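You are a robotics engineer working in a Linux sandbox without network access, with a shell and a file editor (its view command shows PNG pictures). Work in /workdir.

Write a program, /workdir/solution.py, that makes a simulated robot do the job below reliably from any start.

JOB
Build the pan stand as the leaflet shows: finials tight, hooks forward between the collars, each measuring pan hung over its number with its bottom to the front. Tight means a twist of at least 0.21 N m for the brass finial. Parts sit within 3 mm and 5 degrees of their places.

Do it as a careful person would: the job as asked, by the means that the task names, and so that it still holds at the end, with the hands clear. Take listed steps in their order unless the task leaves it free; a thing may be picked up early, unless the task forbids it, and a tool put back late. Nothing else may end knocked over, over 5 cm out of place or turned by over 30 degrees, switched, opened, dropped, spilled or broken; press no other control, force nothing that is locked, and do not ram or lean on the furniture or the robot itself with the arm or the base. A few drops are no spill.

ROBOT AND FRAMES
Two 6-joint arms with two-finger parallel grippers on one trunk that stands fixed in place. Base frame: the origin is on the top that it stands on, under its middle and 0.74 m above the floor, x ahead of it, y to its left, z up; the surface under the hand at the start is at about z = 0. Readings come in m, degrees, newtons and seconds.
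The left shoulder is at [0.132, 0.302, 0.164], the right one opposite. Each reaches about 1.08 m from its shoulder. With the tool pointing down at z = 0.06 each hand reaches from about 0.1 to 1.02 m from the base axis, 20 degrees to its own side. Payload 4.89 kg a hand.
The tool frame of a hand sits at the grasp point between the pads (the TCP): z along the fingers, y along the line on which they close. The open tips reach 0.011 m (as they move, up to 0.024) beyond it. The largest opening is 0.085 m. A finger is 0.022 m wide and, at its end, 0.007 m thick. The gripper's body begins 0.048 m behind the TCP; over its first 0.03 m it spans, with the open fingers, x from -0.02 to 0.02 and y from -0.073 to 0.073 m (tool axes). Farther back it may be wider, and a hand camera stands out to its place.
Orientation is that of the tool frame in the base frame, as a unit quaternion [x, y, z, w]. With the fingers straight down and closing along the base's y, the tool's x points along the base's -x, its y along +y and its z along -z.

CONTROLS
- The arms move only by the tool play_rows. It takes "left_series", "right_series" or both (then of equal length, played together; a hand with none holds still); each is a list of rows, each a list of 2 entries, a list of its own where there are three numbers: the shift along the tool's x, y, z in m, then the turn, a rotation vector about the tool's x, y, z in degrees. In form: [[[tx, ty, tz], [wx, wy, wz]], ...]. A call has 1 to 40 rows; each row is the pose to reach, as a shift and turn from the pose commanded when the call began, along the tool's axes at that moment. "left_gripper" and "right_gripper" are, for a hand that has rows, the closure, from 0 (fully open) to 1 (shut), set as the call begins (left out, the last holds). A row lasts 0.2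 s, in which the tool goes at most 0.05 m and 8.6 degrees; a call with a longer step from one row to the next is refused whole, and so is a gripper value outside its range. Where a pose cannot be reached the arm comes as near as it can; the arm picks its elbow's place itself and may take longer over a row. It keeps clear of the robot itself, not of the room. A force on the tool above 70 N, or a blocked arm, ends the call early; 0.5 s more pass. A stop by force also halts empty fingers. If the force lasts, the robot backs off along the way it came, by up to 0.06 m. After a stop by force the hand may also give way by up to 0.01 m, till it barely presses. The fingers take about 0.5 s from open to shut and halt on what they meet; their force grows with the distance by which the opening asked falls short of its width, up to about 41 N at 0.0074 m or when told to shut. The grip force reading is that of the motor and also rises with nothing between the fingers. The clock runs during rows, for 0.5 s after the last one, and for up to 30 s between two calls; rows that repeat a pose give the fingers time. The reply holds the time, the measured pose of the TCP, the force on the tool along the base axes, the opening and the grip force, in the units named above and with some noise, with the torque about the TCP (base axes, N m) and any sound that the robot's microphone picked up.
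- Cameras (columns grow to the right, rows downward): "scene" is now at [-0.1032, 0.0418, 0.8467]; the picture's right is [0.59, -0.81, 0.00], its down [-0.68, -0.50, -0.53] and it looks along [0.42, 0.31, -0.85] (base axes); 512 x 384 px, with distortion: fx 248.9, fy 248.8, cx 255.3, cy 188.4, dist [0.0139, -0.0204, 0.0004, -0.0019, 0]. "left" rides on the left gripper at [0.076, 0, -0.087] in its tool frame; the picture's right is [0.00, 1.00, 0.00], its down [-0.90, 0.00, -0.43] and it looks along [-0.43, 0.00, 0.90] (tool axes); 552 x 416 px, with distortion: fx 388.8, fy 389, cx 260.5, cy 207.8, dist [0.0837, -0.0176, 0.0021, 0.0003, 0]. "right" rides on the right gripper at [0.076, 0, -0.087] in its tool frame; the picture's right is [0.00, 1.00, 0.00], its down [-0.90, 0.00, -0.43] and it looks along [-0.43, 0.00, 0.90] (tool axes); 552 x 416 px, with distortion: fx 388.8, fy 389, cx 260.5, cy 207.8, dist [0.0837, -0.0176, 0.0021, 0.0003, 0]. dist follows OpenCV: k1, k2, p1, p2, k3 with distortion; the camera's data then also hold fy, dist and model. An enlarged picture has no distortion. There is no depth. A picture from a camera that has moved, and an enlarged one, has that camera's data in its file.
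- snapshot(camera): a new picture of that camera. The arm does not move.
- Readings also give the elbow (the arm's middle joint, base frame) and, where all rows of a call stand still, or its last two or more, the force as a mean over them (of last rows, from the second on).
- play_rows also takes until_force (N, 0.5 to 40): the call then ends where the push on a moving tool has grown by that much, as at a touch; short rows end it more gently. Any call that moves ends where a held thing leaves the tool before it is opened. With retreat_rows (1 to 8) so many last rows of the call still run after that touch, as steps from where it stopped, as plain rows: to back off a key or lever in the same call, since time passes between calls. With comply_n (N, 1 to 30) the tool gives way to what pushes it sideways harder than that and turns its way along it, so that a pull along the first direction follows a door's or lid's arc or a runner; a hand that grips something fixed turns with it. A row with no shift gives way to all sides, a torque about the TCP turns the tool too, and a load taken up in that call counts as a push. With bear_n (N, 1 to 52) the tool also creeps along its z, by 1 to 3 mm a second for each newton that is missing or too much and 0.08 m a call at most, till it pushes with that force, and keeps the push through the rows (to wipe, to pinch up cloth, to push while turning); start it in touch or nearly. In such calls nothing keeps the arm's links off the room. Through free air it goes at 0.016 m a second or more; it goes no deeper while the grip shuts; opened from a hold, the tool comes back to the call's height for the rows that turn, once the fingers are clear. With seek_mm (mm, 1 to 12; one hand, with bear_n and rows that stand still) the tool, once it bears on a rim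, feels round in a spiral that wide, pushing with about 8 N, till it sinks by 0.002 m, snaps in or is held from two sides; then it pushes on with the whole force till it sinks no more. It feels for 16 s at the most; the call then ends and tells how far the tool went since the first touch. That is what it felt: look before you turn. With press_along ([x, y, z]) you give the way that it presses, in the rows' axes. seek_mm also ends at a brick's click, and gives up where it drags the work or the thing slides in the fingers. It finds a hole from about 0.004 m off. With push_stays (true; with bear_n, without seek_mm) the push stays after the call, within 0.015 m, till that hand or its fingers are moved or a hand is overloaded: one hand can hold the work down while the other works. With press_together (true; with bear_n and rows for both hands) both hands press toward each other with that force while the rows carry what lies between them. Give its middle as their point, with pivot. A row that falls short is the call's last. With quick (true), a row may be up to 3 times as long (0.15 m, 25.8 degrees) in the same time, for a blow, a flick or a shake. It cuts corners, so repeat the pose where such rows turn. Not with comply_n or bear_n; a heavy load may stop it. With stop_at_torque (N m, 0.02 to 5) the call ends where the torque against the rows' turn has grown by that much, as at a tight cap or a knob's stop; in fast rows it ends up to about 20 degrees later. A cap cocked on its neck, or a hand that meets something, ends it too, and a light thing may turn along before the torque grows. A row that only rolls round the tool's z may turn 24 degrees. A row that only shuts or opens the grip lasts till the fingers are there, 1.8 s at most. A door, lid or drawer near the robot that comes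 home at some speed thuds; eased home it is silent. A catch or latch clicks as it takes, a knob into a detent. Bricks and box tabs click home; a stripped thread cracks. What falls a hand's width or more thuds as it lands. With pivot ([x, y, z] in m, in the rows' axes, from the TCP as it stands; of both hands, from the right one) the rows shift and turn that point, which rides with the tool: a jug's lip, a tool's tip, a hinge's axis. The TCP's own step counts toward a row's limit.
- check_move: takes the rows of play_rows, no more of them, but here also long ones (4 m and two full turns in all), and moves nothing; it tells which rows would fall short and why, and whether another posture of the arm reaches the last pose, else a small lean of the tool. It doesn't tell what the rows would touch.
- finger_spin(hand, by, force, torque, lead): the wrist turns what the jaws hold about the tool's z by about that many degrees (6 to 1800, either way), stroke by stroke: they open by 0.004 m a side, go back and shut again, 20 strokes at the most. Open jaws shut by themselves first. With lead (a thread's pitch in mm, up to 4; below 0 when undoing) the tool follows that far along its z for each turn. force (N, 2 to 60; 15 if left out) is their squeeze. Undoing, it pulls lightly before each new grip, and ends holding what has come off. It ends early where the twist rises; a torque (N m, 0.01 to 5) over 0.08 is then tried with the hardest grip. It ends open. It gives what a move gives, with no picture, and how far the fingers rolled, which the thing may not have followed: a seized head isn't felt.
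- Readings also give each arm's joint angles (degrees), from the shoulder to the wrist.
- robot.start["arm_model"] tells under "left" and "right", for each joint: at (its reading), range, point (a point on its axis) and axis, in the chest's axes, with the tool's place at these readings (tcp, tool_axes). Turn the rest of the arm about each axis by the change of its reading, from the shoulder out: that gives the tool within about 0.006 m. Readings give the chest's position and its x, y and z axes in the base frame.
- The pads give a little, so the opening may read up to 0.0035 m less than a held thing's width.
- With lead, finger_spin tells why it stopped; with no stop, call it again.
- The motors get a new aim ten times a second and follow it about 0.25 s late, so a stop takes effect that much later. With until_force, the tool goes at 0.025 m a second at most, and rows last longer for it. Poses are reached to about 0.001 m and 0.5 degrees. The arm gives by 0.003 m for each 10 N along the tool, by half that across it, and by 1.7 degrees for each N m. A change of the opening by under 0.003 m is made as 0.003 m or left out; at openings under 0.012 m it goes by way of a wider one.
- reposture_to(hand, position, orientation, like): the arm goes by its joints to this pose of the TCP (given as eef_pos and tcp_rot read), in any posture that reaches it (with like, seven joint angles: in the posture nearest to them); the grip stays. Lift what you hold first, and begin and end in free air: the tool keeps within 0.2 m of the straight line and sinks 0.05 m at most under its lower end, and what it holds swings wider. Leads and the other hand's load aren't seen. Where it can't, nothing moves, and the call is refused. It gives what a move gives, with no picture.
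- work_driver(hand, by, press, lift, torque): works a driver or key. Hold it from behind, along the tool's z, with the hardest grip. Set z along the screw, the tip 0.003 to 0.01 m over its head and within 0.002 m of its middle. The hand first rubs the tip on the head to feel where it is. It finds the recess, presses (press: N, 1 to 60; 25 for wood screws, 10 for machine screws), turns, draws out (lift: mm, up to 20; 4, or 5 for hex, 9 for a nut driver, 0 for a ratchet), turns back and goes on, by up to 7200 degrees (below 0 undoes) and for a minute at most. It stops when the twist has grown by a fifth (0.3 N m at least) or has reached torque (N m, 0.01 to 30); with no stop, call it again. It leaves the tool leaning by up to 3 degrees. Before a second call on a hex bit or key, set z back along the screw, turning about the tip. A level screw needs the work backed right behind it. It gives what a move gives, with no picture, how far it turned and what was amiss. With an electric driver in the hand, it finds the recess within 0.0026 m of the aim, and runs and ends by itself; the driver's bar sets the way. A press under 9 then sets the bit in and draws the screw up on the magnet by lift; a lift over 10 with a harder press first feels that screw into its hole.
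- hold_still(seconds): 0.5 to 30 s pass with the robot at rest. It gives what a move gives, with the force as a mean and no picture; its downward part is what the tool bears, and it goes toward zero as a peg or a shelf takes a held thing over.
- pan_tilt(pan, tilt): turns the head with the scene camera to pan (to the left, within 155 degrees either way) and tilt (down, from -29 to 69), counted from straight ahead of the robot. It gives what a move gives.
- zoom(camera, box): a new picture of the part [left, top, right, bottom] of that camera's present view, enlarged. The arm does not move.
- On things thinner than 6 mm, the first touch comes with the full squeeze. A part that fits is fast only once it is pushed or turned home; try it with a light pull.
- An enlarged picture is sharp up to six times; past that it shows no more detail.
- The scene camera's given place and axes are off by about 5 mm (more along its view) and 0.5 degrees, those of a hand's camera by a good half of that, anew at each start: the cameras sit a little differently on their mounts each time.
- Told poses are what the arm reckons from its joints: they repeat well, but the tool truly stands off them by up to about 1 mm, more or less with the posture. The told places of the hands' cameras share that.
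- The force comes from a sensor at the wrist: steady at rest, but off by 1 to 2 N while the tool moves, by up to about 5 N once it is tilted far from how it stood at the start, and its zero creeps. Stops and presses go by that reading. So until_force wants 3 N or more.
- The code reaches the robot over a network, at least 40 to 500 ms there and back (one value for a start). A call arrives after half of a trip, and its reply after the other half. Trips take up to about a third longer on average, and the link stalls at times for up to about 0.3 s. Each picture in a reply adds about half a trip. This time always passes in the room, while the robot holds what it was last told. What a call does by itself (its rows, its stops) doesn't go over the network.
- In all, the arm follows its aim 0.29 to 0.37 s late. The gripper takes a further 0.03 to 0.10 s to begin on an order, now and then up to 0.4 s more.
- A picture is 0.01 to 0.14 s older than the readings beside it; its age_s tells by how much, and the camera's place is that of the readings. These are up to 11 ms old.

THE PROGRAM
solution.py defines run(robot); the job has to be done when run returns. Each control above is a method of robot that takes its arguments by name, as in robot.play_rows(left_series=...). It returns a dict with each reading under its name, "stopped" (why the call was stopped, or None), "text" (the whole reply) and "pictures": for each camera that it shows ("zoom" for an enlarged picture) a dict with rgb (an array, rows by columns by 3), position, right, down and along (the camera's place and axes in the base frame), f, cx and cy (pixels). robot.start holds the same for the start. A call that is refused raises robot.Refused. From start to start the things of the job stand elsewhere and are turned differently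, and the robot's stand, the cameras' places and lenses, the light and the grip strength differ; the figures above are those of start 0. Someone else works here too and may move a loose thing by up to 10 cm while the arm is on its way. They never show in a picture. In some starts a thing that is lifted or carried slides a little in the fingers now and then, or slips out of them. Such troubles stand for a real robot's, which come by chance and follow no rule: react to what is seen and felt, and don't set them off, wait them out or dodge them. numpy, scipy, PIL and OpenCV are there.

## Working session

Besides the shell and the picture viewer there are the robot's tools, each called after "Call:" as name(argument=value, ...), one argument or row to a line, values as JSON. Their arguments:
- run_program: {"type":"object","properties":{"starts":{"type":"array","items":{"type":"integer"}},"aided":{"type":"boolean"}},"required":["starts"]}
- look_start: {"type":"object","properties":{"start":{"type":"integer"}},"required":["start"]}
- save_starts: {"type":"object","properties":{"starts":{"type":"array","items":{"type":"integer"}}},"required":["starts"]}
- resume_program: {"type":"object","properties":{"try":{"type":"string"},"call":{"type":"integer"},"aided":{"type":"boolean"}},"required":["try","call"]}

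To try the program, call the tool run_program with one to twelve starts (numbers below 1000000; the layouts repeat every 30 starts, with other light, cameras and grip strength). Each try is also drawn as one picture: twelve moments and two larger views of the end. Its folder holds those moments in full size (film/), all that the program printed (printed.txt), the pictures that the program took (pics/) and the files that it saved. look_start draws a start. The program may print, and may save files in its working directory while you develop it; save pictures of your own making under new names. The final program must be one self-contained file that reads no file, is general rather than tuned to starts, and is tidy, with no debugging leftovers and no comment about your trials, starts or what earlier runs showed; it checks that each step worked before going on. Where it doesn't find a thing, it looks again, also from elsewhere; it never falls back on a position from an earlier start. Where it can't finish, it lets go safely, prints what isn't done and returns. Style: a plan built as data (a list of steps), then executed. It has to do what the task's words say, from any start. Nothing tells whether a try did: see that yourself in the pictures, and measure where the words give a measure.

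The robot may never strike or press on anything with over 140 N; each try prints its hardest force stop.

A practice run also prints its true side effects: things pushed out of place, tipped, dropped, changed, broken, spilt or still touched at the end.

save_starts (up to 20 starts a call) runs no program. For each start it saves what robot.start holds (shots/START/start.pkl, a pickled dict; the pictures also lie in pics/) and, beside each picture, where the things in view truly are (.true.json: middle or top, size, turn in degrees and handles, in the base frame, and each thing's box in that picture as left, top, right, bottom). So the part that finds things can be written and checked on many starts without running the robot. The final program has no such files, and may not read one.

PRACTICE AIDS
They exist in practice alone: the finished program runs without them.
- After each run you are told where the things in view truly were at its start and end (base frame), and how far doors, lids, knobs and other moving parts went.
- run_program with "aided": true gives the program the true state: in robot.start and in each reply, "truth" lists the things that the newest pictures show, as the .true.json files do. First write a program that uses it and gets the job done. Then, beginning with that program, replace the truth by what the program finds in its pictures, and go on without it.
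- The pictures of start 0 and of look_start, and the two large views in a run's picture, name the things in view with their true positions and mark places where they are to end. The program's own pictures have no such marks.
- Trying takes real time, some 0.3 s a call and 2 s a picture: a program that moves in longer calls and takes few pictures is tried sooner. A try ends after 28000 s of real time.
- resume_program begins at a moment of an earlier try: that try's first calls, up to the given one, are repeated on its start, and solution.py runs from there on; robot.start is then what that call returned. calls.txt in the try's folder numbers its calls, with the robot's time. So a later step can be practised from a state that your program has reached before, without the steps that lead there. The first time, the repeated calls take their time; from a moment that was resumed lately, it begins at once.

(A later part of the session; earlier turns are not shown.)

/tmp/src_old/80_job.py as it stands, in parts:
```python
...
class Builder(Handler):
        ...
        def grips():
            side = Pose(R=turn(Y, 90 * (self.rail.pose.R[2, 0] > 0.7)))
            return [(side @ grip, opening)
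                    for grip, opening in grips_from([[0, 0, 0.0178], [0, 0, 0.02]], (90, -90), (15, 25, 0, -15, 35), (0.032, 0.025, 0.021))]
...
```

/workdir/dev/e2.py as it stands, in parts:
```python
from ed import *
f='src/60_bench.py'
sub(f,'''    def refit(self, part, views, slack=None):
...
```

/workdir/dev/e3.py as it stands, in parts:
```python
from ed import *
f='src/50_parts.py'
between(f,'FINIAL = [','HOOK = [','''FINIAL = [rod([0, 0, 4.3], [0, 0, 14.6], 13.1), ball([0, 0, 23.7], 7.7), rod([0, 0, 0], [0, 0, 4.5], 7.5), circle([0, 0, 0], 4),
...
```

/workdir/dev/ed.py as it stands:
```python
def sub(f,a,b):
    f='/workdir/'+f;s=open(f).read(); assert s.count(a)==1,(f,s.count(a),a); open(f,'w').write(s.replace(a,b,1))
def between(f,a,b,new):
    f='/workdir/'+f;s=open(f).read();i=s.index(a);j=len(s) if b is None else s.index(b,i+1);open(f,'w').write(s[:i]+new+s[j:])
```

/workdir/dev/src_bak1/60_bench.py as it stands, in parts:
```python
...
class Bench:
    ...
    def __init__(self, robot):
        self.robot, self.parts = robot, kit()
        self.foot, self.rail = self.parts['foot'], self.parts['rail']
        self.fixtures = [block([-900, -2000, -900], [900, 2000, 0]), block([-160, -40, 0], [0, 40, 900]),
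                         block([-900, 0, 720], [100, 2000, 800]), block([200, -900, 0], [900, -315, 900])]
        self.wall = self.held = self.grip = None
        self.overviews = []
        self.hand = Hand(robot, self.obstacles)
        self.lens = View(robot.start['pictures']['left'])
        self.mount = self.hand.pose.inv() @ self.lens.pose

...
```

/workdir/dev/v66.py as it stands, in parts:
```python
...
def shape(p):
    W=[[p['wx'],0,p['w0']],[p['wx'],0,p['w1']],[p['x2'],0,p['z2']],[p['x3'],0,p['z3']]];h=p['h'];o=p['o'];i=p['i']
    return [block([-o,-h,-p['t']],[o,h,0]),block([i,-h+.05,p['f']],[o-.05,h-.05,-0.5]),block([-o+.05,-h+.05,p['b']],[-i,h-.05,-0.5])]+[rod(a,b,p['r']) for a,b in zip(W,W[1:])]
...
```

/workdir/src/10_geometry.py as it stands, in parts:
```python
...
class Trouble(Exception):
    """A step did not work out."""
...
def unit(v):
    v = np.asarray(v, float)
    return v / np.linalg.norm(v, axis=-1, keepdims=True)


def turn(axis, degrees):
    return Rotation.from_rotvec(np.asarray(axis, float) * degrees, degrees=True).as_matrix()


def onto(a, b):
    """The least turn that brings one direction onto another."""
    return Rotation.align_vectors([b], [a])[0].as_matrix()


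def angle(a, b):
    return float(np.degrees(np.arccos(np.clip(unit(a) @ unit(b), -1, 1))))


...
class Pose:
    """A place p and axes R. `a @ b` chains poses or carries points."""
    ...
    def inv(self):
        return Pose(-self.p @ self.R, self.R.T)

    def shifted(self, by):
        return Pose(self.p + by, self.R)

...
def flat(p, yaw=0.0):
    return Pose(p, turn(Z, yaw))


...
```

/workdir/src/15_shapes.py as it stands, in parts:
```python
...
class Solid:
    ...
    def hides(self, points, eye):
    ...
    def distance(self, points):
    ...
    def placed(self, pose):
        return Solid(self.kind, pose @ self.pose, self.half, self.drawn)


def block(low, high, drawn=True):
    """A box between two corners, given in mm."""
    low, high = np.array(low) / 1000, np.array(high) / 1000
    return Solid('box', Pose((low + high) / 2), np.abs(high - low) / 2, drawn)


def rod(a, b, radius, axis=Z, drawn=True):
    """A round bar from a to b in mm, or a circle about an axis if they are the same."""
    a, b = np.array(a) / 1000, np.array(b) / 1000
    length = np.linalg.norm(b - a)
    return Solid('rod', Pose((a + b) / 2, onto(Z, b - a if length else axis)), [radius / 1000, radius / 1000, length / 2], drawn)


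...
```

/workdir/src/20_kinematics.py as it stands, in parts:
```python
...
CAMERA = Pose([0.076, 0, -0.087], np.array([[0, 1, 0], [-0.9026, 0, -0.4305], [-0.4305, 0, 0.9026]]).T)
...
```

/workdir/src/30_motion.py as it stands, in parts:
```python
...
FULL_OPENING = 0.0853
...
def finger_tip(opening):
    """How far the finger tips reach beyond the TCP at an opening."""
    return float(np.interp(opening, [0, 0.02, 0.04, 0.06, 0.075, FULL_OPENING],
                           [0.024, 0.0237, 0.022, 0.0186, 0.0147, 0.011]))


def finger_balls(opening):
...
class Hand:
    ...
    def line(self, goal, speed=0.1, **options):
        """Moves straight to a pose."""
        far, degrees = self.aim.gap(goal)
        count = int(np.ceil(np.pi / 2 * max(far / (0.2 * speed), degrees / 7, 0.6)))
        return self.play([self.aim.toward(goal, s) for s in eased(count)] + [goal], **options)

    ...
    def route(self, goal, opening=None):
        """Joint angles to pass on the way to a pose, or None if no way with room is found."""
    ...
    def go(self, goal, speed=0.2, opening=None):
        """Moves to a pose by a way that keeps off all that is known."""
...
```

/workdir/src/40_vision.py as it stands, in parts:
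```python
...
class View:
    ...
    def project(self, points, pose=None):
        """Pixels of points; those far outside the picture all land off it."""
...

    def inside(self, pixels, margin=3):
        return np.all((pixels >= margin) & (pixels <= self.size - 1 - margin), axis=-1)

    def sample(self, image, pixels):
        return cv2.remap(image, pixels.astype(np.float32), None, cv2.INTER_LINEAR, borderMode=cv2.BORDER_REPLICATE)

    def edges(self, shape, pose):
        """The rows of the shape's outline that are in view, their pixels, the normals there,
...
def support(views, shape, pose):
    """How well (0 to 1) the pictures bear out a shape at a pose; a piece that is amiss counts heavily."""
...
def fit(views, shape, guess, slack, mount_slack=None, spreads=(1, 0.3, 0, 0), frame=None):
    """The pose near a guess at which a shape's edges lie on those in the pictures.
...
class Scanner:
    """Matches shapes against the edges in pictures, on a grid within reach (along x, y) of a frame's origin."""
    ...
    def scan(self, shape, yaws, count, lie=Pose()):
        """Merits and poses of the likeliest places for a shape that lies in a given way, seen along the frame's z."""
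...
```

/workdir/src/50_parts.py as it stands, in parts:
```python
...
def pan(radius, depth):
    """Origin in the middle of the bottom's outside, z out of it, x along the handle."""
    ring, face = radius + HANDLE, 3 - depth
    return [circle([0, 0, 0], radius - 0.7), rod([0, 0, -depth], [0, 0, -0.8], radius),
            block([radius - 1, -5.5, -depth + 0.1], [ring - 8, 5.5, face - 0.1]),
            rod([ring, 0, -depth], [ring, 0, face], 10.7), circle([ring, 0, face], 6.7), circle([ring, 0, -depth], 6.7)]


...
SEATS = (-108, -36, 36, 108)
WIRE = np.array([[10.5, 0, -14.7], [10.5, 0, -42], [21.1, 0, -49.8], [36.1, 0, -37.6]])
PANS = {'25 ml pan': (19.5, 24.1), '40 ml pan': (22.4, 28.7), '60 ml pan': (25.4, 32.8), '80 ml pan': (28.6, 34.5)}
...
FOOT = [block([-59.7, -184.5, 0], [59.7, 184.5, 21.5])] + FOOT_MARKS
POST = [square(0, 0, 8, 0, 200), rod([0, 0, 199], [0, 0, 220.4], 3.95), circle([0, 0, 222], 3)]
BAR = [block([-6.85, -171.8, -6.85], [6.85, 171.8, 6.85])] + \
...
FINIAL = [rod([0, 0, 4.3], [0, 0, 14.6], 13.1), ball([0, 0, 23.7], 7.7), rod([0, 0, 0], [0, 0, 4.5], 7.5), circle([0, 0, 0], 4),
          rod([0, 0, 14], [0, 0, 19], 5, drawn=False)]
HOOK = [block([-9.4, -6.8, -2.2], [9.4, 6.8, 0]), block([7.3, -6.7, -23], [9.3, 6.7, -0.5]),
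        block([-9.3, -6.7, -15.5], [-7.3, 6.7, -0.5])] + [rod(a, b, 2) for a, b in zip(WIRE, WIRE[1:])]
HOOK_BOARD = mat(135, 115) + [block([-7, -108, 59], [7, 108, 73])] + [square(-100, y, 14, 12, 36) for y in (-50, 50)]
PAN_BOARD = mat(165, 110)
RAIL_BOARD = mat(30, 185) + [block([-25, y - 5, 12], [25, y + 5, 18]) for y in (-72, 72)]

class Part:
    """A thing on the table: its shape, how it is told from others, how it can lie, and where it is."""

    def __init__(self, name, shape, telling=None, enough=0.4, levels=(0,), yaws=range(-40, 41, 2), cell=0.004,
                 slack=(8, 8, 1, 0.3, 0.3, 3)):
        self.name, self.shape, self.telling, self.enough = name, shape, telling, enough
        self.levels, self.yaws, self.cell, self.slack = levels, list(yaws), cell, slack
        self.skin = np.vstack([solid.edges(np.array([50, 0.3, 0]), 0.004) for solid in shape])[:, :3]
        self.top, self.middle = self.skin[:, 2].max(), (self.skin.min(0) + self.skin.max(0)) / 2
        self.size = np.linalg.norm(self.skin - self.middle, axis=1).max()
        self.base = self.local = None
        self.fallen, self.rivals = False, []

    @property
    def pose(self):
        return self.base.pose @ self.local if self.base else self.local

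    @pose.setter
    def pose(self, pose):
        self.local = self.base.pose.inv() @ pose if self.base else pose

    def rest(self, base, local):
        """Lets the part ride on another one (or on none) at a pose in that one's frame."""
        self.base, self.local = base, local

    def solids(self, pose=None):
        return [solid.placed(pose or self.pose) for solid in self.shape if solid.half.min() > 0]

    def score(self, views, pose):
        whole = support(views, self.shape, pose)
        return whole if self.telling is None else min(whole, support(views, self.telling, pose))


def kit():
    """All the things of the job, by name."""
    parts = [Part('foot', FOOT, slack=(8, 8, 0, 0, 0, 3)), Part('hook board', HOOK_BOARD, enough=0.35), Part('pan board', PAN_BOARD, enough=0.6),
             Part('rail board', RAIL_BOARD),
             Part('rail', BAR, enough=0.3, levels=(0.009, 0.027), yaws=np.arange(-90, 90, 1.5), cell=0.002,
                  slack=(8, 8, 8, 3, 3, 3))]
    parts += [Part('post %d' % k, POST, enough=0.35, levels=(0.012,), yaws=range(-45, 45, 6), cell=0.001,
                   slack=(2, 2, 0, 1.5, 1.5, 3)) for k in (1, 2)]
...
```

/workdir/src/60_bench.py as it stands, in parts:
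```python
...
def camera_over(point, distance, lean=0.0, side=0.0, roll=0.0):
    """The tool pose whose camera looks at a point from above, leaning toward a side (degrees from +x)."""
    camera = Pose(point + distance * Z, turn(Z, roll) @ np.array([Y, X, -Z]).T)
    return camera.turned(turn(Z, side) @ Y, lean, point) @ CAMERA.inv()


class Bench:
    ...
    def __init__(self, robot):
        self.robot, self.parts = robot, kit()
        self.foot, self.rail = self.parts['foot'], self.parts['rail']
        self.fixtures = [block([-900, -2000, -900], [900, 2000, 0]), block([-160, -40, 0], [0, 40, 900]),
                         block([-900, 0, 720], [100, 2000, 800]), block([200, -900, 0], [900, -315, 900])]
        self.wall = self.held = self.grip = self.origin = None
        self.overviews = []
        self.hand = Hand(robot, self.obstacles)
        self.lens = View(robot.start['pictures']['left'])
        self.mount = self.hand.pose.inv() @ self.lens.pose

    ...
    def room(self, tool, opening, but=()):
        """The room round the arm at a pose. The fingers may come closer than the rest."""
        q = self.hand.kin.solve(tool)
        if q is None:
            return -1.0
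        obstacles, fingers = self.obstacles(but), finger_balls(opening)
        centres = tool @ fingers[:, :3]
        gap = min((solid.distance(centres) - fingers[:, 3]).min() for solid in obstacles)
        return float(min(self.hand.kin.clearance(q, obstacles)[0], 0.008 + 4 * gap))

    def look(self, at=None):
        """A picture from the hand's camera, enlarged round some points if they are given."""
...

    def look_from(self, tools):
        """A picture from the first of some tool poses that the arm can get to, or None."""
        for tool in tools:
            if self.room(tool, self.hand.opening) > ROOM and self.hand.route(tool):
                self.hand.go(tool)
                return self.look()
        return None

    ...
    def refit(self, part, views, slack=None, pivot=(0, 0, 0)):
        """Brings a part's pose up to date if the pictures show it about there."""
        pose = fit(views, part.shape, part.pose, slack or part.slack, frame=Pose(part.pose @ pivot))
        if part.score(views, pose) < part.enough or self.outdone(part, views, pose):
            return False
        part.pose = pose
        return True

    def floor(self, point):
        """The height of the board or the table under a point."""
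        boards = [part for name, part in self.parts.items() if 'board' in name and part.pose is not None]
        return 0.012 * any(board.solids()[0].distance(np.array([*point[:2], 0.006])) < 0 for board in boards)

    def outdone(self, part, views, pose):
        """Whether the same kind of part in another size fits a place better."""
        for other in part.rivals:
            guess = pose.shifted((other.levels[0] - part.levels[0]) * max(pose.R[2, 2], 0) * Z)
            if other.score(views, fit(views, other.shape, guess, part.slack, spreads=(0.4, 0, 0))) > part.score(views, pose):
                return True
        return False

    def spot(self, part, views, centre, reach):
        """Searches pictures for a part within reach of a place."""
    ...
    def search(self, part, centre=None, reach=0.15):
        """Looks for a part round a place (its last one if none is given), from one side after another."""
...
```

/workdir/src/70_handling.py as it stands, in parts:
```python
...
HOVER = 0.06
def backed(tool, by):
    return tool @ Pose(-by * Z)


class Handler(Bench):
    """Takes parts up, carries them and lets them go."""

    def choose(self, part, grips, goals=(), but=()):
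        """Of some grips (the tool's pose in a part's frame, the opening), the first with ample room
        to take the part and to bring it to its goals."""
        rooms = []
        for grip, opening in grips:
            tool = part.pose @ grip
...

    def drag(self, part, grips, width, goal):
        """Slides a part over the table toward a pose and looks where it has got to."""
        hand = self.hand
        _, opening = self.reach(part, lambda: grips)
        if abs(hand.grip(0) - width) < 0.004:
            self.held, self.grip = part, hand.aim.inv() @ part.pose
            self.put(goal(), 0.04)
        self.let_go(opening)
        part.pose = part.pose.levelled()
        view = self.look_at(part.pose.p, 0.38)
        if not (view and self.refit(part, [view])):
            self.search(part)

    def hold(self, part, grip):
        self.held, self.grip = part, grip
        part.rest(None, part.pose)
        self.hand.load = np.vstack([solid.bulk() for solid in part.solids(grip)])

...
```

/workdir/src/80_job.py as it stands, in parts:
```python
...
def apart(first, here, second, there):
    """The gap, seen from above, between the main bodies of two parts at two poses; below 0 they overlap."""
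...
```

View /workdir/pics/a.png

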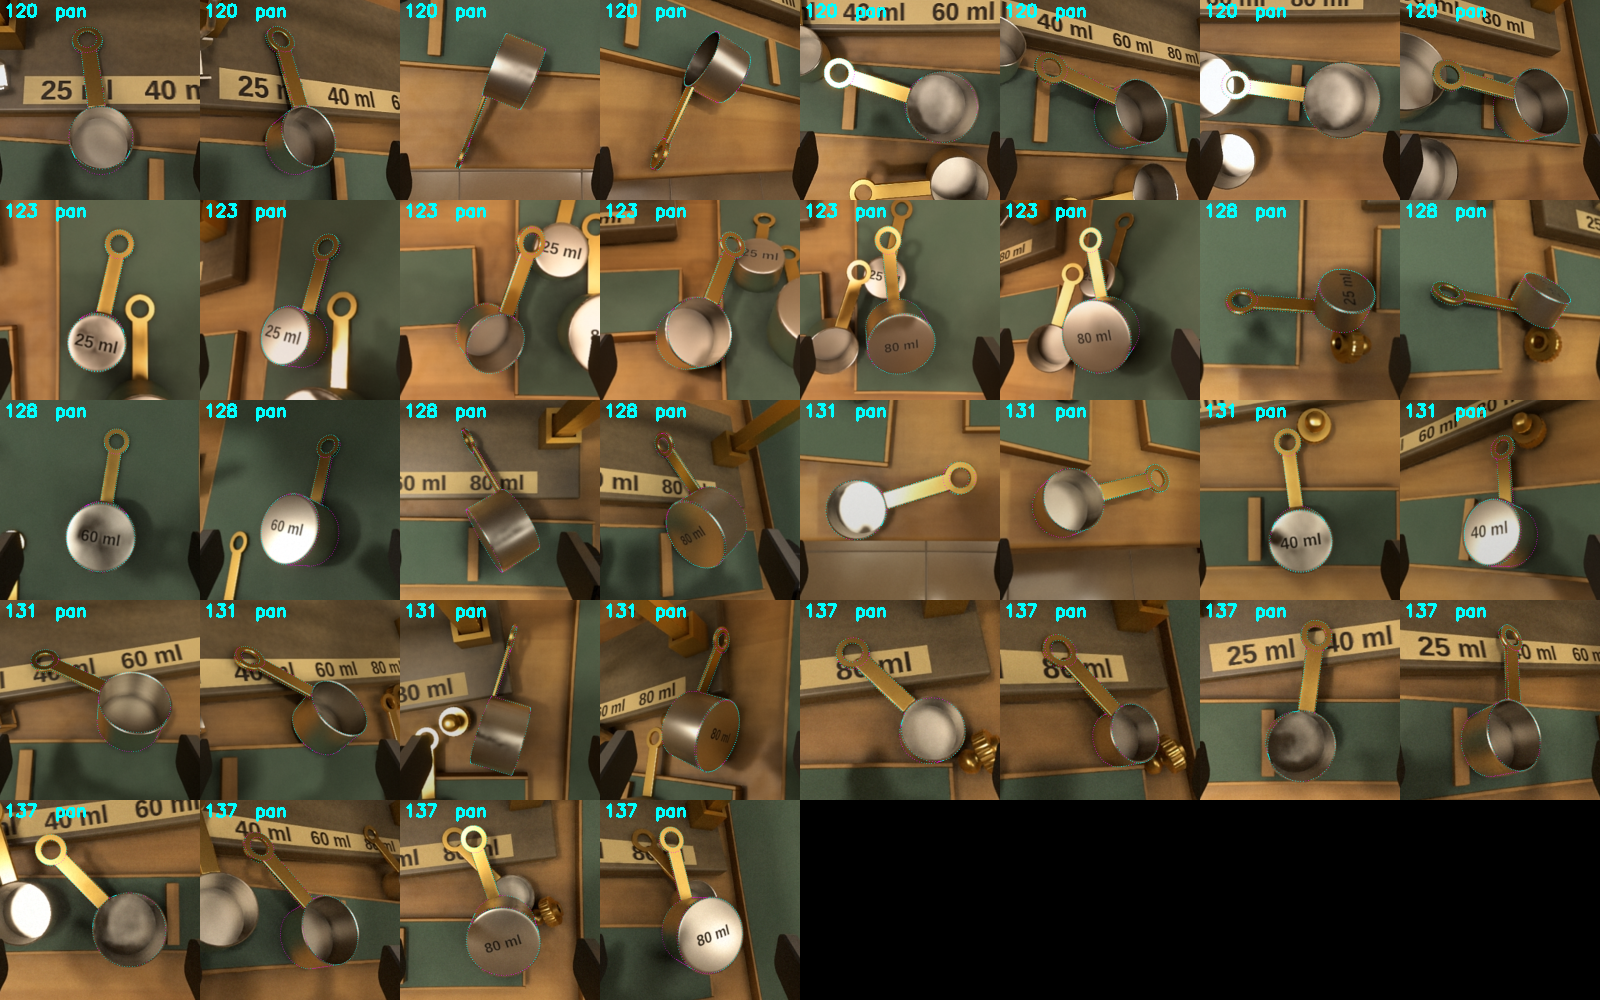

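```bash
cd /workdir/dev; cat > e1.py <<'EOF'
from ed import *
P='src/50_parts.py'
sub(P,"WIRE = np.array([[10.5, 0, -14.7], [10.5, 0, -42], [21.1, 0, -49.8], [36.1, 0, -37.6]])","WIRE = np.array([[10.5, 0, -14.7], [10.5, 0, -41.7], [21, 0, -49.6], [36.1, 0, -37.6]])")
between(P,"HOOK = [","HOOK_BOARD","""HOOK = [block([-9.4, -6.85, -2], [9.4, 6.85, 0]), block([7.4, -6.8, -22.3], [10, 6.8, -0.5]),
        block([-10, -6.8, -14.4], [-7.4, 6.8, -0.5])] + [rod(a, b, 1.1) for a, b in zip(WIRE, WIRE[1:])]
""")
between(P,"class Part:",None,'''class Part:
    """A thing on the table: its shape, how it is told from others, how it can lie, and where it is.

    levels, yaws and cell set the grid on which it is sought as it lies at first, slack how far a fit may move it.
    likes are the turns that leave it as it is. pinches are pairs of points (mm) that the pads can press.
    lies are the ways to set it down, the most useful first, each with the lean from which it settles into it."""

    def __init__(self, name, shape, telling=None, enough=0.4, levels=(0,), yaws=range(-40, 41, 2), cell=0.004,
                 slack=(8, 8, 1, 0.3, 0.3, 3), likes=(np.eye(3),), pinches=(), lies=()):
        self.name, self.shape, self.telling, self.enough = name, shape, telling, enough
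        self.levels, self.yaws, self.cell, self.slack = levels, list(yaws), cell, slack
        self.likes, self.pinches, self.lies = np.array(likes), np.array(pinches) / 1000, list(lies)
        self.skin = np.vstack([solid.edges(np.array([50, 0.3, 0]), 0.004) for solid in shape])[:, :3]
        self.top, self.middle = self.skin[:, 2].max(), (self.skin.min(0) + self.skin.max(0)) / 2
        self.size = np.linalg.norm(self.skin - self.middle, axis=1).max()
        self.base = self.local = self.origin = None
        self.rivals = []

    @property
    def pose(self):
        return self.base.pose @ self.local if self.base else self.local

    @pose.setter
    def pose(self, pose):
        self.local = self.base.pose.inv() @ pose if self.base else pose

    def rest(self, base, local):
        """Lets the part ride on another one (or on none) at a pose in that one's frame."""
        self.base, self.local = base, local

    def lose(self):
        self.rest(None, None)

    def solids(self, pose=None):
        return [solid.placed(pose or self.pose) for solid in self.shape if solid.half.min() > 0]

    def score(self, views, pose):
        whole = support(views, self.shape, pose)
        return whole if self.telling is None else min(whole, support(views, self.telling, pose))

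    def sights(self):
        """Directions from which the part looks different, some 14 degrees apart."""
        z, a = np.linspace(1, -1, 1500), 2.4 * np.arange(1500)
        kept = np.zeros((0, 3))
        for way in np.c_[np.sqrt(1 - z * z) * np.cos(a), np.sqrt(1 - z * z) * np.sin(a), z]:
            if not np.any(self.likes @ way @ kept.T > 0.97):
                kept = np.vstack([kept, way])
        return kept


def across(middle, way, width):
    return [np.add(middle, side * width / 2 * np.asarray(way)) for side in (-1, 1)]


def kit():
    """All the things of the job, by name."""
    quarters, outward = range(0, 360, 90), turn(Y, 90)
    parts = [Part('foot', FOOT, slack=(8, 8, 0, 0, 0, 3)), Part('hook board', HOOK_BOARD, enough=0.35),
             Part('pan board', PAN_BOARD, enough=0.6), Part('rail board', RAIL_BOARD)]
    parts += [Part('rail', BAR, enough=0.3, levels=(0.009, 0.027), yaws=np.arange(-90, 90, 1.5), cell=0.002,
                   slack=(8, 8, 8, 3, 3, 3), likes=[turn(Y, a) @ turn(X, b) for a in quarters for b in (0, 180)],
                   pinches=[across([0, y, 0], way, 14) for y in (0, -65, 65) for way in (X, Z)], lies=[(np.eye(3), 10)])]
    parts += [Part('post %d' % k, POST, enough=0.35, levels=(0.012,), yaws=range(-45, 45, 6), cell=0.001,
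                   slack=(2, 2, 0, 1.5, 1.5, 3), likes=[turn(Z, a) for a in quarters],
                   pinches=[across([0, 0, z], way, 16) for z in (104, 135, 75) for way in (Y, X)],
                   lies=[(outward @ turn(Z, 180), 10)]) for k in (1, 2)]
    parts += [Part('finial %d' % k, FINIAL, enough=0.42, levels=(0.012, 0), yaws=[0], cell=0.002,
                   slack=(5, 5, 0, 0, 0, 0), likes=[turn(Z, a) for a in range(0, 360, 3)],
                   pinches=[across([0, 0, 11], turn(Z, a) @ Y, 27.5) for a in (0, 30, -30, 60, -60, 90)] + [across([0, 0, 15.7], Z, 31.4)],
                   lies=[(np.eye(3), 14), (turn(Y, 120) @ turn(Z, 180), 30)]) for k in (1, 2)]
    parts += [Part('hook %d' % k, HOOK, enough=0.25, levels=(0.075,), yaws=range(-20, 21, 4), cell=0.001,
                   slack=(2, 4, 0, 0.3, 1, 2),
                   pinches=[across([0, 0, -6], X, 20), across([0, 0, -7], Y, 14), [[-10, 0, -14.4], [10, 0, 0]], [[-10, 0, 0], [22, 0, -51]]],
                   lies=[(outward @ turn(Z, a), 55) for a in (90, -90)]) for k in (1, 2, 3, 4)]
    pans = [Part(name, pan(radius, depth), pan(radius, depth)[:2], 0.38, (depth / 1000 + 0.012, depth / 1000),
                 range(0, 360, 4), 0.002, (5, 5, 0, 0, 0, 4),
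                 pinches=[across([0, 0, -0.4 * depth], turn(Z, a) @ Y, 2 * radius) for a in range(0, 180, 20)]
                 + [across([0, 0, -depth / 2], Z, depth), across([radius + 20, 0, 1.5 - depth], Y, 11)],
                 lies=[(turn(Z, 180), 40)] + [(outward @ turn(Z, a), 15) for a in (72, -72)] + [(turn(Z, 90) @ turn(X, 180), 30)])
            for name, (radius, depth) in PANS.items()]
    for part in pans:
        part.rivals = [other for other in pans if other is not part]
    return {part.name: part for part in parts + pans}
''')
B='src/60_bench.py'
sub(B,"self.wall = self.held = self.grip = self.origin = None\n        self.overviews = []","self.wall = self.held = self.grip = None\n        self.overviews, self.before, self.blocked = [], [], []")
sub(B,"        if q is None:\n            return -1.0","        if q is None or any(np.dot(tool.gap(other), [1, 0.0003]) < 0.0012 for other in self.blocked):\n            return -1.0")
sub(B,"0.008 + 4 * gap","0.008 + 2.5 * gap")
sub(B,"def look_from(self, tools):","def look_from(self, tools, at=None):")
sub(B,"                return self.look()\n","                return self.look(at)\n")
between(B,"    def floor(self","    def outdone",'''    def floor(self, points):
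        """The height of the board or the table under points."""
        boards = [part.solids()[0] for name, part in self.parts.items() if 'board' in name and part.pose is not None]
        return 0.012 * np.any([board.distance(points * [1, 1, 0] + 0.006 * Z) < 0 for board in boards], axis=0)

''')
sub('src/40_vision.py',"    def inside(self","""    def news(self, old):
        \"\"\"How clearly (0 to 1) each pixel shows an edge that an older picture from the same pose lacks.\"\"\"
        now, then = (np.linalg.norm(np.dstack(view.slopes), axis=2) for view in (self, old))
        gain = np.maximum(now - 1.3 * cv2.dilate(then, np.ones((3, 3))) - 2 * self.grain, 0)
        return gain / (gain + 4 * self.grain)

    def bare(self, bodies):
        \"\"\"A mask of the pixels that are clear of some bodies, each given by points round it.\"\"\"
        mask = np.ones(self.size[::-1], np.float32)
        for points in bodies:
            pixels = self.project(points)
            if self.inside(pixels).any():
                cv2.fillConvexPoly(mask, cv2.convexHull(pixels.astype(np.int32)), 0)
        return cv2.erode(mask, np.ones((11, 11)))

    def inside(self""")
open('/workdir/src/65_finding.py','w').write('''

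# ---------------------------------------------------------------- finding what has fallen or been moved

def tumble(part, views, point):
    """Poses, any way up and near a point, at which a part's edges lie on those in some pictures."""
    cell, poses = 0.001 if part.size < 0.04 else 0.002, []
    yaws, sights = np.arange(0, 360, np.degrees(3.4 * cell / part.size)), part.sights()
    for view in views[:2]:
        frame = Pose(point, onto(Z, view.pose.p - point))
        scanner = Scanner([view], frame, 0.018 + 0.25 * part.size, part.size, cell)
        found = [scanner.scan(part.shape, yaws, 1, Pose(R=onto(way, Z)) @ Pose(-part.middle))[0] for way in sights]
        guesses = []
        for _, guess in sorted(found, key=lambda pair: -pair[0]):
            if len(guesses) < 14 and all(guess.gap(other)[1] > 20 for other in guesses):
                guesses.append(guess)
        poses += [fit(views, part.shape, guess, (2, 2, 9, 7, 7, 0.12 / part.size), spreads=(1, 0.3, 0),
                      frame=Pose(guess @ part.middle, frame.R)) for guess in guesses]
    poses.sort(key=lambda pose: -part.score(views, pose))
    return [fit(views, part.shape, pose, (2, 2, 2, 4, 4, 4), spreads=(0.6, 0.3, 0, 0), frame=Pose(pose @ part.middle))
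            for pose in poses[:7]]


class Finder(Bench):

    def loose(self, but=None):
        """The parts of the stand, bar the foot, whose places are known."""
        return [part for part in self.parts.values() if part.lies and part.pose is not None and part is not but]

    def look_round(self):
        """Takes pictures of the whole table, to tell later what has changed on it."""
        first, last = (self.parts[name].pose.p[1] for name in ('hook board', 'pan board'))
        points = np.linspace([self.wall + 0.63, last, 0], [self.wall + 0.63, first - 0.1, 0], 6)
        self.hand.grip(FULL_OPENING)
        views = [self.look_from(camera_over(point, distance, lean) for lean in (9 + 11 * (k % 2), 28, 0) for distance in (0.42, 0.37))
                 for k, point in enumerate(points)]
        self.before = [view for view in views if view]

    def changes(self, part):
        """Takes those pictures anew; returns them and the places where something of a part's size has turned up."""
        xs, ys = np.arange(0.12, self.wall + 0.82, 0.003), np.arange(-0.3, 1.15, 0.003)
        grid = np.stack([*np.meshgrid(xs, ys, indexing='ij'), np.full((len(xs), len(ys)), 0.02)], -1)
        bodies = [other.pose @ other.skin for other in self.loose(part)]
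        news, seen, views = np.zeros(grid.shape[:2]), np.zeros(grid.shape[:2]), []
        self.hand.grip(FULL_OPENING)
        for old in self.before:
            view = self.look_from([old.tool])
            if view:
                fingers = [screen.edges(view.pose.p, 0.02)[:, :3] for screen in view.screens]
                pixels, bare = view.project(grid), view.bare(bodies + fingers)
                news += view.inside(pixels) * view.sample(cv2.blur(view.news(old) * bare, (3, 3)), pixels)
                seen += view.inside(pixels) * view.sample(bare, pixels)
                views.append(view)
        news, places = news / (seen + 0.5), []
        for _ in range(4):
            place = grid[np.unravel_index(cv2.GaussianBlur(news, (0, 0), min(part.size, 0.06) / 0.006).argmax(), news.shape)]
            for _ in range(6):
                near = np.linalg.norm(grid - place, axis=2) < 1.15 * part.size + 0.005
                place = np.average(grid[near], 0, news[near] + 1e-9)
            print('   change', place, round(news[near].sum(), 1))
            if news[near].sum() > 2:
                places.append(place)
            news[near] = 0
        return views, places

    def study(self, part, point):
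        """The score and the pose of a part that lies any way up near a point, from pictures from three sides."""
        near, views = max(0.19, 2.3 * part.size), []
        screens = [solid for other in self.loose(part) for solid in other.solids()] + self.parts['hook board'].solids()[1:2]
        leans = [(0, 0)] + list(itertools.product((30, 15, 45), (-70, 70, 0, -35, 35, -120, 120)))
        tools = [camera_over(point, distance, *lean, roll) for distance in sorted({near, max(near, 0.3), 0.41})
                 for lean in leans for roll in (0, 60, -60)]
        tools.sort(key=lambda tool: any(screen.hides(point[None], tool @ CAMERA.p)[0] for screen in screens))
        self.hand.grip(FULL_OPENING)
        for _ in range(3):
            view = self.look_from((tool for tool in tools if all(angle(tool @ CAMERA.p - point, view.pose.p - point) > 24 for view in views)),
                                  point + 0.4 * near * np.array([X, Y, -X, -Y]))
            if view:
                view.screens += screens
                views.append(view)

        def merit(pose):
            gap = min(solid.distance(pose @ part.skin).min() for solid in self.obstacles([part]))
            taken = any(np.linalg.norm(pose @ part.middle - other.pose @ other.middle) < 0.012 for other in self.loose(part))
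            return part.score(views, pose) - 0.15 * (abs(gap) > 0.005) - taken

        pose = max(tumble(part, views, point), key=merit, default=Pose())
        return merit(pose) if len(views) > 1 else 0, pose

    def accept(self, part, pose):
        """Notes a pose, with the part's x upward or else forward if it is alike all round, and trued if it lies flat."""
        middle, R = pose @ part.middle, max(pose.R @ part.likes, key=lambda R: R[:, 0] @ [0.2, 0, 1])
        if part.size < 0.1 and angle(R[:, 2], Z) < 4:
            R = onto(R[:, 2], Z) @ R
        part.rest(None, Pose(middle - R @ part.middle, R))

    def locate(self, part, hint=None):
        """Finds a part again: near a hint, where the table has changed, where it was, or round about there."""
        def places():
            if hint is not None:
                yield hint
            views, changed = self.changes(part)
            yield from changed
            if part.origin is not None:
                yield part.origin @ part.middle
                if part.cell > 0.001 and self.spot(part, views, part.origin.p, 0.16):
                    yield part.pose @ part.middle

        best = (0, None)
        part.lose()
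        for place in places():
            part.lose()
            best = max(best, self.study(part, place), key=lambda pair: pair[0])
            if best[0] > 0.42:
                break
        if best[0] < 0.3:
            raise Trouble('the %s is not to be found' % part.name)
        self.accept(part, best[1])
''')
H='src/70_handling.py'
between(H,"class Handler(Bench)","    def drag(self",'''class Handler(Finder):
    """Takes parts up, carries them and lets them go."""

    def choose(self, part, grips, goals=(), but=(), pose=None):
        """Of some grips (the tool's pose in a part's frame, the opening), the first with ample room
        to take the part where it is (or at a pose) and to bring it to its goals."""
        rooms, pose = [], pose or part.pose
        for grip, opening in grips:
            tool = pose @ grip
            room = min(self.room(tool, opening, [part]), self.room(backed(tool, HOVER), opening), 0.016)
            if room > 0:
                room = min([room] + [self.room(goal @ grip, opening, [part, *but]) for goal in goals])
            if room == 0.016 and self.hand.route(backed(tool, HOVER), opening):
                return grip, opening
            rooms.append(room * (room < 0.016))
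        for k in np.argsort(-np.array(rooms), kind='stable')[:6]:
            grip, opening = grips[k]
            if rooms[k] > 0.008 and self.hand.route(backed(pose @ grip, HOVER), opening):
                return grip, opening
        return None

    def close_in(self, tool):
        """Moves the open fingers the last stretch to a pose. If they meet something, that pose is not tried again."""
        hand = self.hand
        hand.line(backed(tool, 0.025), 0.05, until_force=8)
        hand.line(tool, 0.03, until_force=6)
        if hand.pose.gap(tool)[0] < 0.003:
            return True
        self.blocked.append(tool)
        hand.line(backed(tool, HOVER))
        return False

    def reach(self, part, grips, goals=(), but=(), slack=None):
        """Brings the open fingers round a part, looking on the way whether it is still there."""
        hand = self.hand
        for _ in range(7):
            if part.pose is None:
                self.locate(part)
            choice = self.choose(part, grips(), goals, but)
            if choice is None:
                self.rearrange(part, lambda pose: self.choose(part, grips(), goals, but, pose))
                continue
            grip, opening = choice
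            hand.go(backed(part.pose @ grip, HOVER), opening=opening)
            part.origin, views = part.pose, [self.look()]
            if not self.refit(part, views, slack):
                if self.before:
                    self.locate(part, part.pose @ part.middle)
                elif not self.spot(part, views, part.pose.p, 0.02):
                    self.search(part)
            elif part.pose.gap(part.origin)[0] < 0.008:
                hand.line(backed(part.pose @ grip, 0.03))
                views.append(self.look())
                if not (self.refit(part, views[1:], slack) and self.refit(part, views, slack)):
                    hand.line(backed(hand.aim, HOVER))
                elif self.close_in(part.pose @ grip):
                    return choice
        raise Trouble('the fingers did not get round the %s' % part.name)

    def take(self, part, grips, width, goals=(), but=(), lift=0.05, slack=None):
        """Takes a part and lifts it; afterwards self.grip is its pose in the hand."""
        hand = self.hand
        if self.held is part:
            return
        for _ in range(3):
            grip, opening = self.reach(part, grips, goals, but, slack)
            if -0.0035 < hand.grip(0) - width < 0.002:
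                self.hold(part, grip.inv())
                part.origin = part.pose
                hand.line(hand.aim.shifted(lift * Z), 0.04)
                return
            hand.grip(opening)
            hand.line(backed(hand.aim, HOVER))
        raise Trouble('the %s would not be gripped' % part.name)

    def pinches(self, part):
        """Ways to pinch a part as it lies, the surest first: the tool's pose, the part's pose in the hand once
        the pads have turned it square to them, and the width."""
        skews = [turn(axis, degrees) for axis, degrees in ((X, 0), (Z, 24), (Z, -24), (X, 22), (X, -22))]
        found = []
        for skew, ends, side, tilt in itertools.product(skews, part.pinches, (1, -1), range(-44, 67, 11)):
            a, b = part.pose @ ends
            y, width = side * unit(b - a), np.linalg.norm(b - a)
            z = unit(y * y[2] - Z + 1e-9)
            square = Pose((a + b) / 2, np.array([np.cross(y, z), y, z]).T @ turn(Y, tilt))
            approach = square @ Pose(R=skew)
            if abs(approach.R[2, 1]) < 0.62 and self.room(backed(approach, 0.045), width + 0.012, [part]) > 0.008:
                for depth, aside in itertools.product((0.008, 0.005, 0.0025, 0), (0, 0.003, -0.003)):
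                    tip = Pose([aside, 0, depth - finger_tip(width)])
                    cost = 25 * (skew is not skews[0]) + 0.3 * abs(tilt) + 30 * abs(y[2]) + 1500 * (abs(aside) - 2 * depth) + 20 * (depth == 0)
                    found.append((cost, approach @ tip, (square @ tip).inv() @ part.pose, width))
        return [pinch[1:] for pinch in sorted(found, key=lambda pinch: pinch[0])]

    def clear_opening(self, part, tool, width):
        """An opening with which the fingers get round a part at a tool pose, or None."""
        for opening in (min(width + more, FULL_OPENING) for more in (0.016, 0.009)):
            bulk = np.vstack([finger_balls(opening), self.hand.kin.palm])
            own = min((solid.distance(tool @ bulk[:, :3]) - bulk[:, 3]).min() for solid in part.solids())
            if own > 0.001 and min(self.room(backed(tool, by), opening, [part]) for by in (0, 0.015, HOVER)) > 0.009:
                return opening
        return None

    def places(self, part, ready):
        """Where a part may be set down to be taken anew: lists of poses, one list for each way to lie and the
        most useful first, each with the lean that it allows. The first ones have to leave it ready."""
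        board, rest = self.parts['hook board'].pose, self.parts['rail board'].pose
        points = [board @ [0.09, y, 0] for y in (-0.04, 0.03)] + [np.array([self.wall + x, board.p[1] - y, 0]) for y in (0.19, 0.24) for x in (0.7, 0.62)]
        if part.rivals:
            points = [self.parts['pan board'].pose @ [x, y, 0] for x in (0.06, 0) for y in (-0.05, 0, 0.05)] + points
        obstacles = self.obstacles([part])

        def spread(R):
            poses = []
            for yaw, point in itertools.product((0, -30, 30, -60, 60, -90, 90, 180), points):
                pose = flat(point, yaw) @ Pose(R=R) @ Pose(-part.middle)
                skin = pose @ part.skin
                floor = self.floor(np.vstack([skin + 0.012 * way for way in (X, -X, Y, -Y)]))
                pose = pose.shifted((floor.max() - skin[:, 2].min()) * Z)
                raised = (pose @ part.skin) * [1, 1, 0] + 0.03 * Z
                if np.ptp(floor) == 0 and skin[:, 0].max() < self.wall + 0.79 and min(solid.distance(raised).min() for solid in obstacles) > 0.015:
                    poses.append(pose)
            return poses

        options = [(spread(R), lean) for R, lean in part.lies]
        if part is self.rail:
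            options = [([rest @ Pose([0, 0, 0.025], like) for like in part.likes], 0)] + options
        elif part.shape is HOOK:
            free = [y for y in (0, -0.072, 0.072, -0.024, 0.024, -0.048, 0.048)
                    if all(np.linalg.norm(other.pose.p - board @ [0, y, 0.075]) > 0.022 for other in self.loose(part))]
            options = [([board @ flat([0, y, 0.075], yaw) for yaw in (0, 180) for y in free], 0)] + options
        options[0] = (Chosen(options[0][0], ready), options[0][1])
        return options + [(spread(part.pose.R), 25)]

    def plan_move(self, part, ready):
        """A pinch and a pose to let go at that leave a part in as useful a way as one move can."""
        pinches, openings = self.pinches(part), {}
        for places, most in self.places(part, ready):
            for lean in sorted({0, most / 2, most}):
                tried = 0
                for k, (tool, grip, width) in enumerate(pinches):
                    poses = (leaning(part, place, grip, lean) for place in places)
                    first = next(poses, None)
                    if first is None or tried > 10:
                        break
                    if not self.above_floor(first @ grip.inv(), width):
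                        continue
                    if k not in openings:
                        openings[k] = self.clear_opening(part, tool, width)
                    if openings[k]:
                        tried += 1
                        for pose in itertools.chain([first], poses):
                            goal = pose.shifted(0.003 * Z) @ grip.inv()
                            if min(self.room(over, openings[k], [part]) for over in (goal, goal.shifted(0.035 * Z), backed(goal, 0.04))) > 0.01:
                                if self.hand.route(backed(tool, HOVER), openings[k]):
                                    return tool, grip, width, openings[k], pose
                                break
        raise Trouble('there is no room to take the %s' % part.name)

''')
EOF
echo
```

```text
(no output)
```

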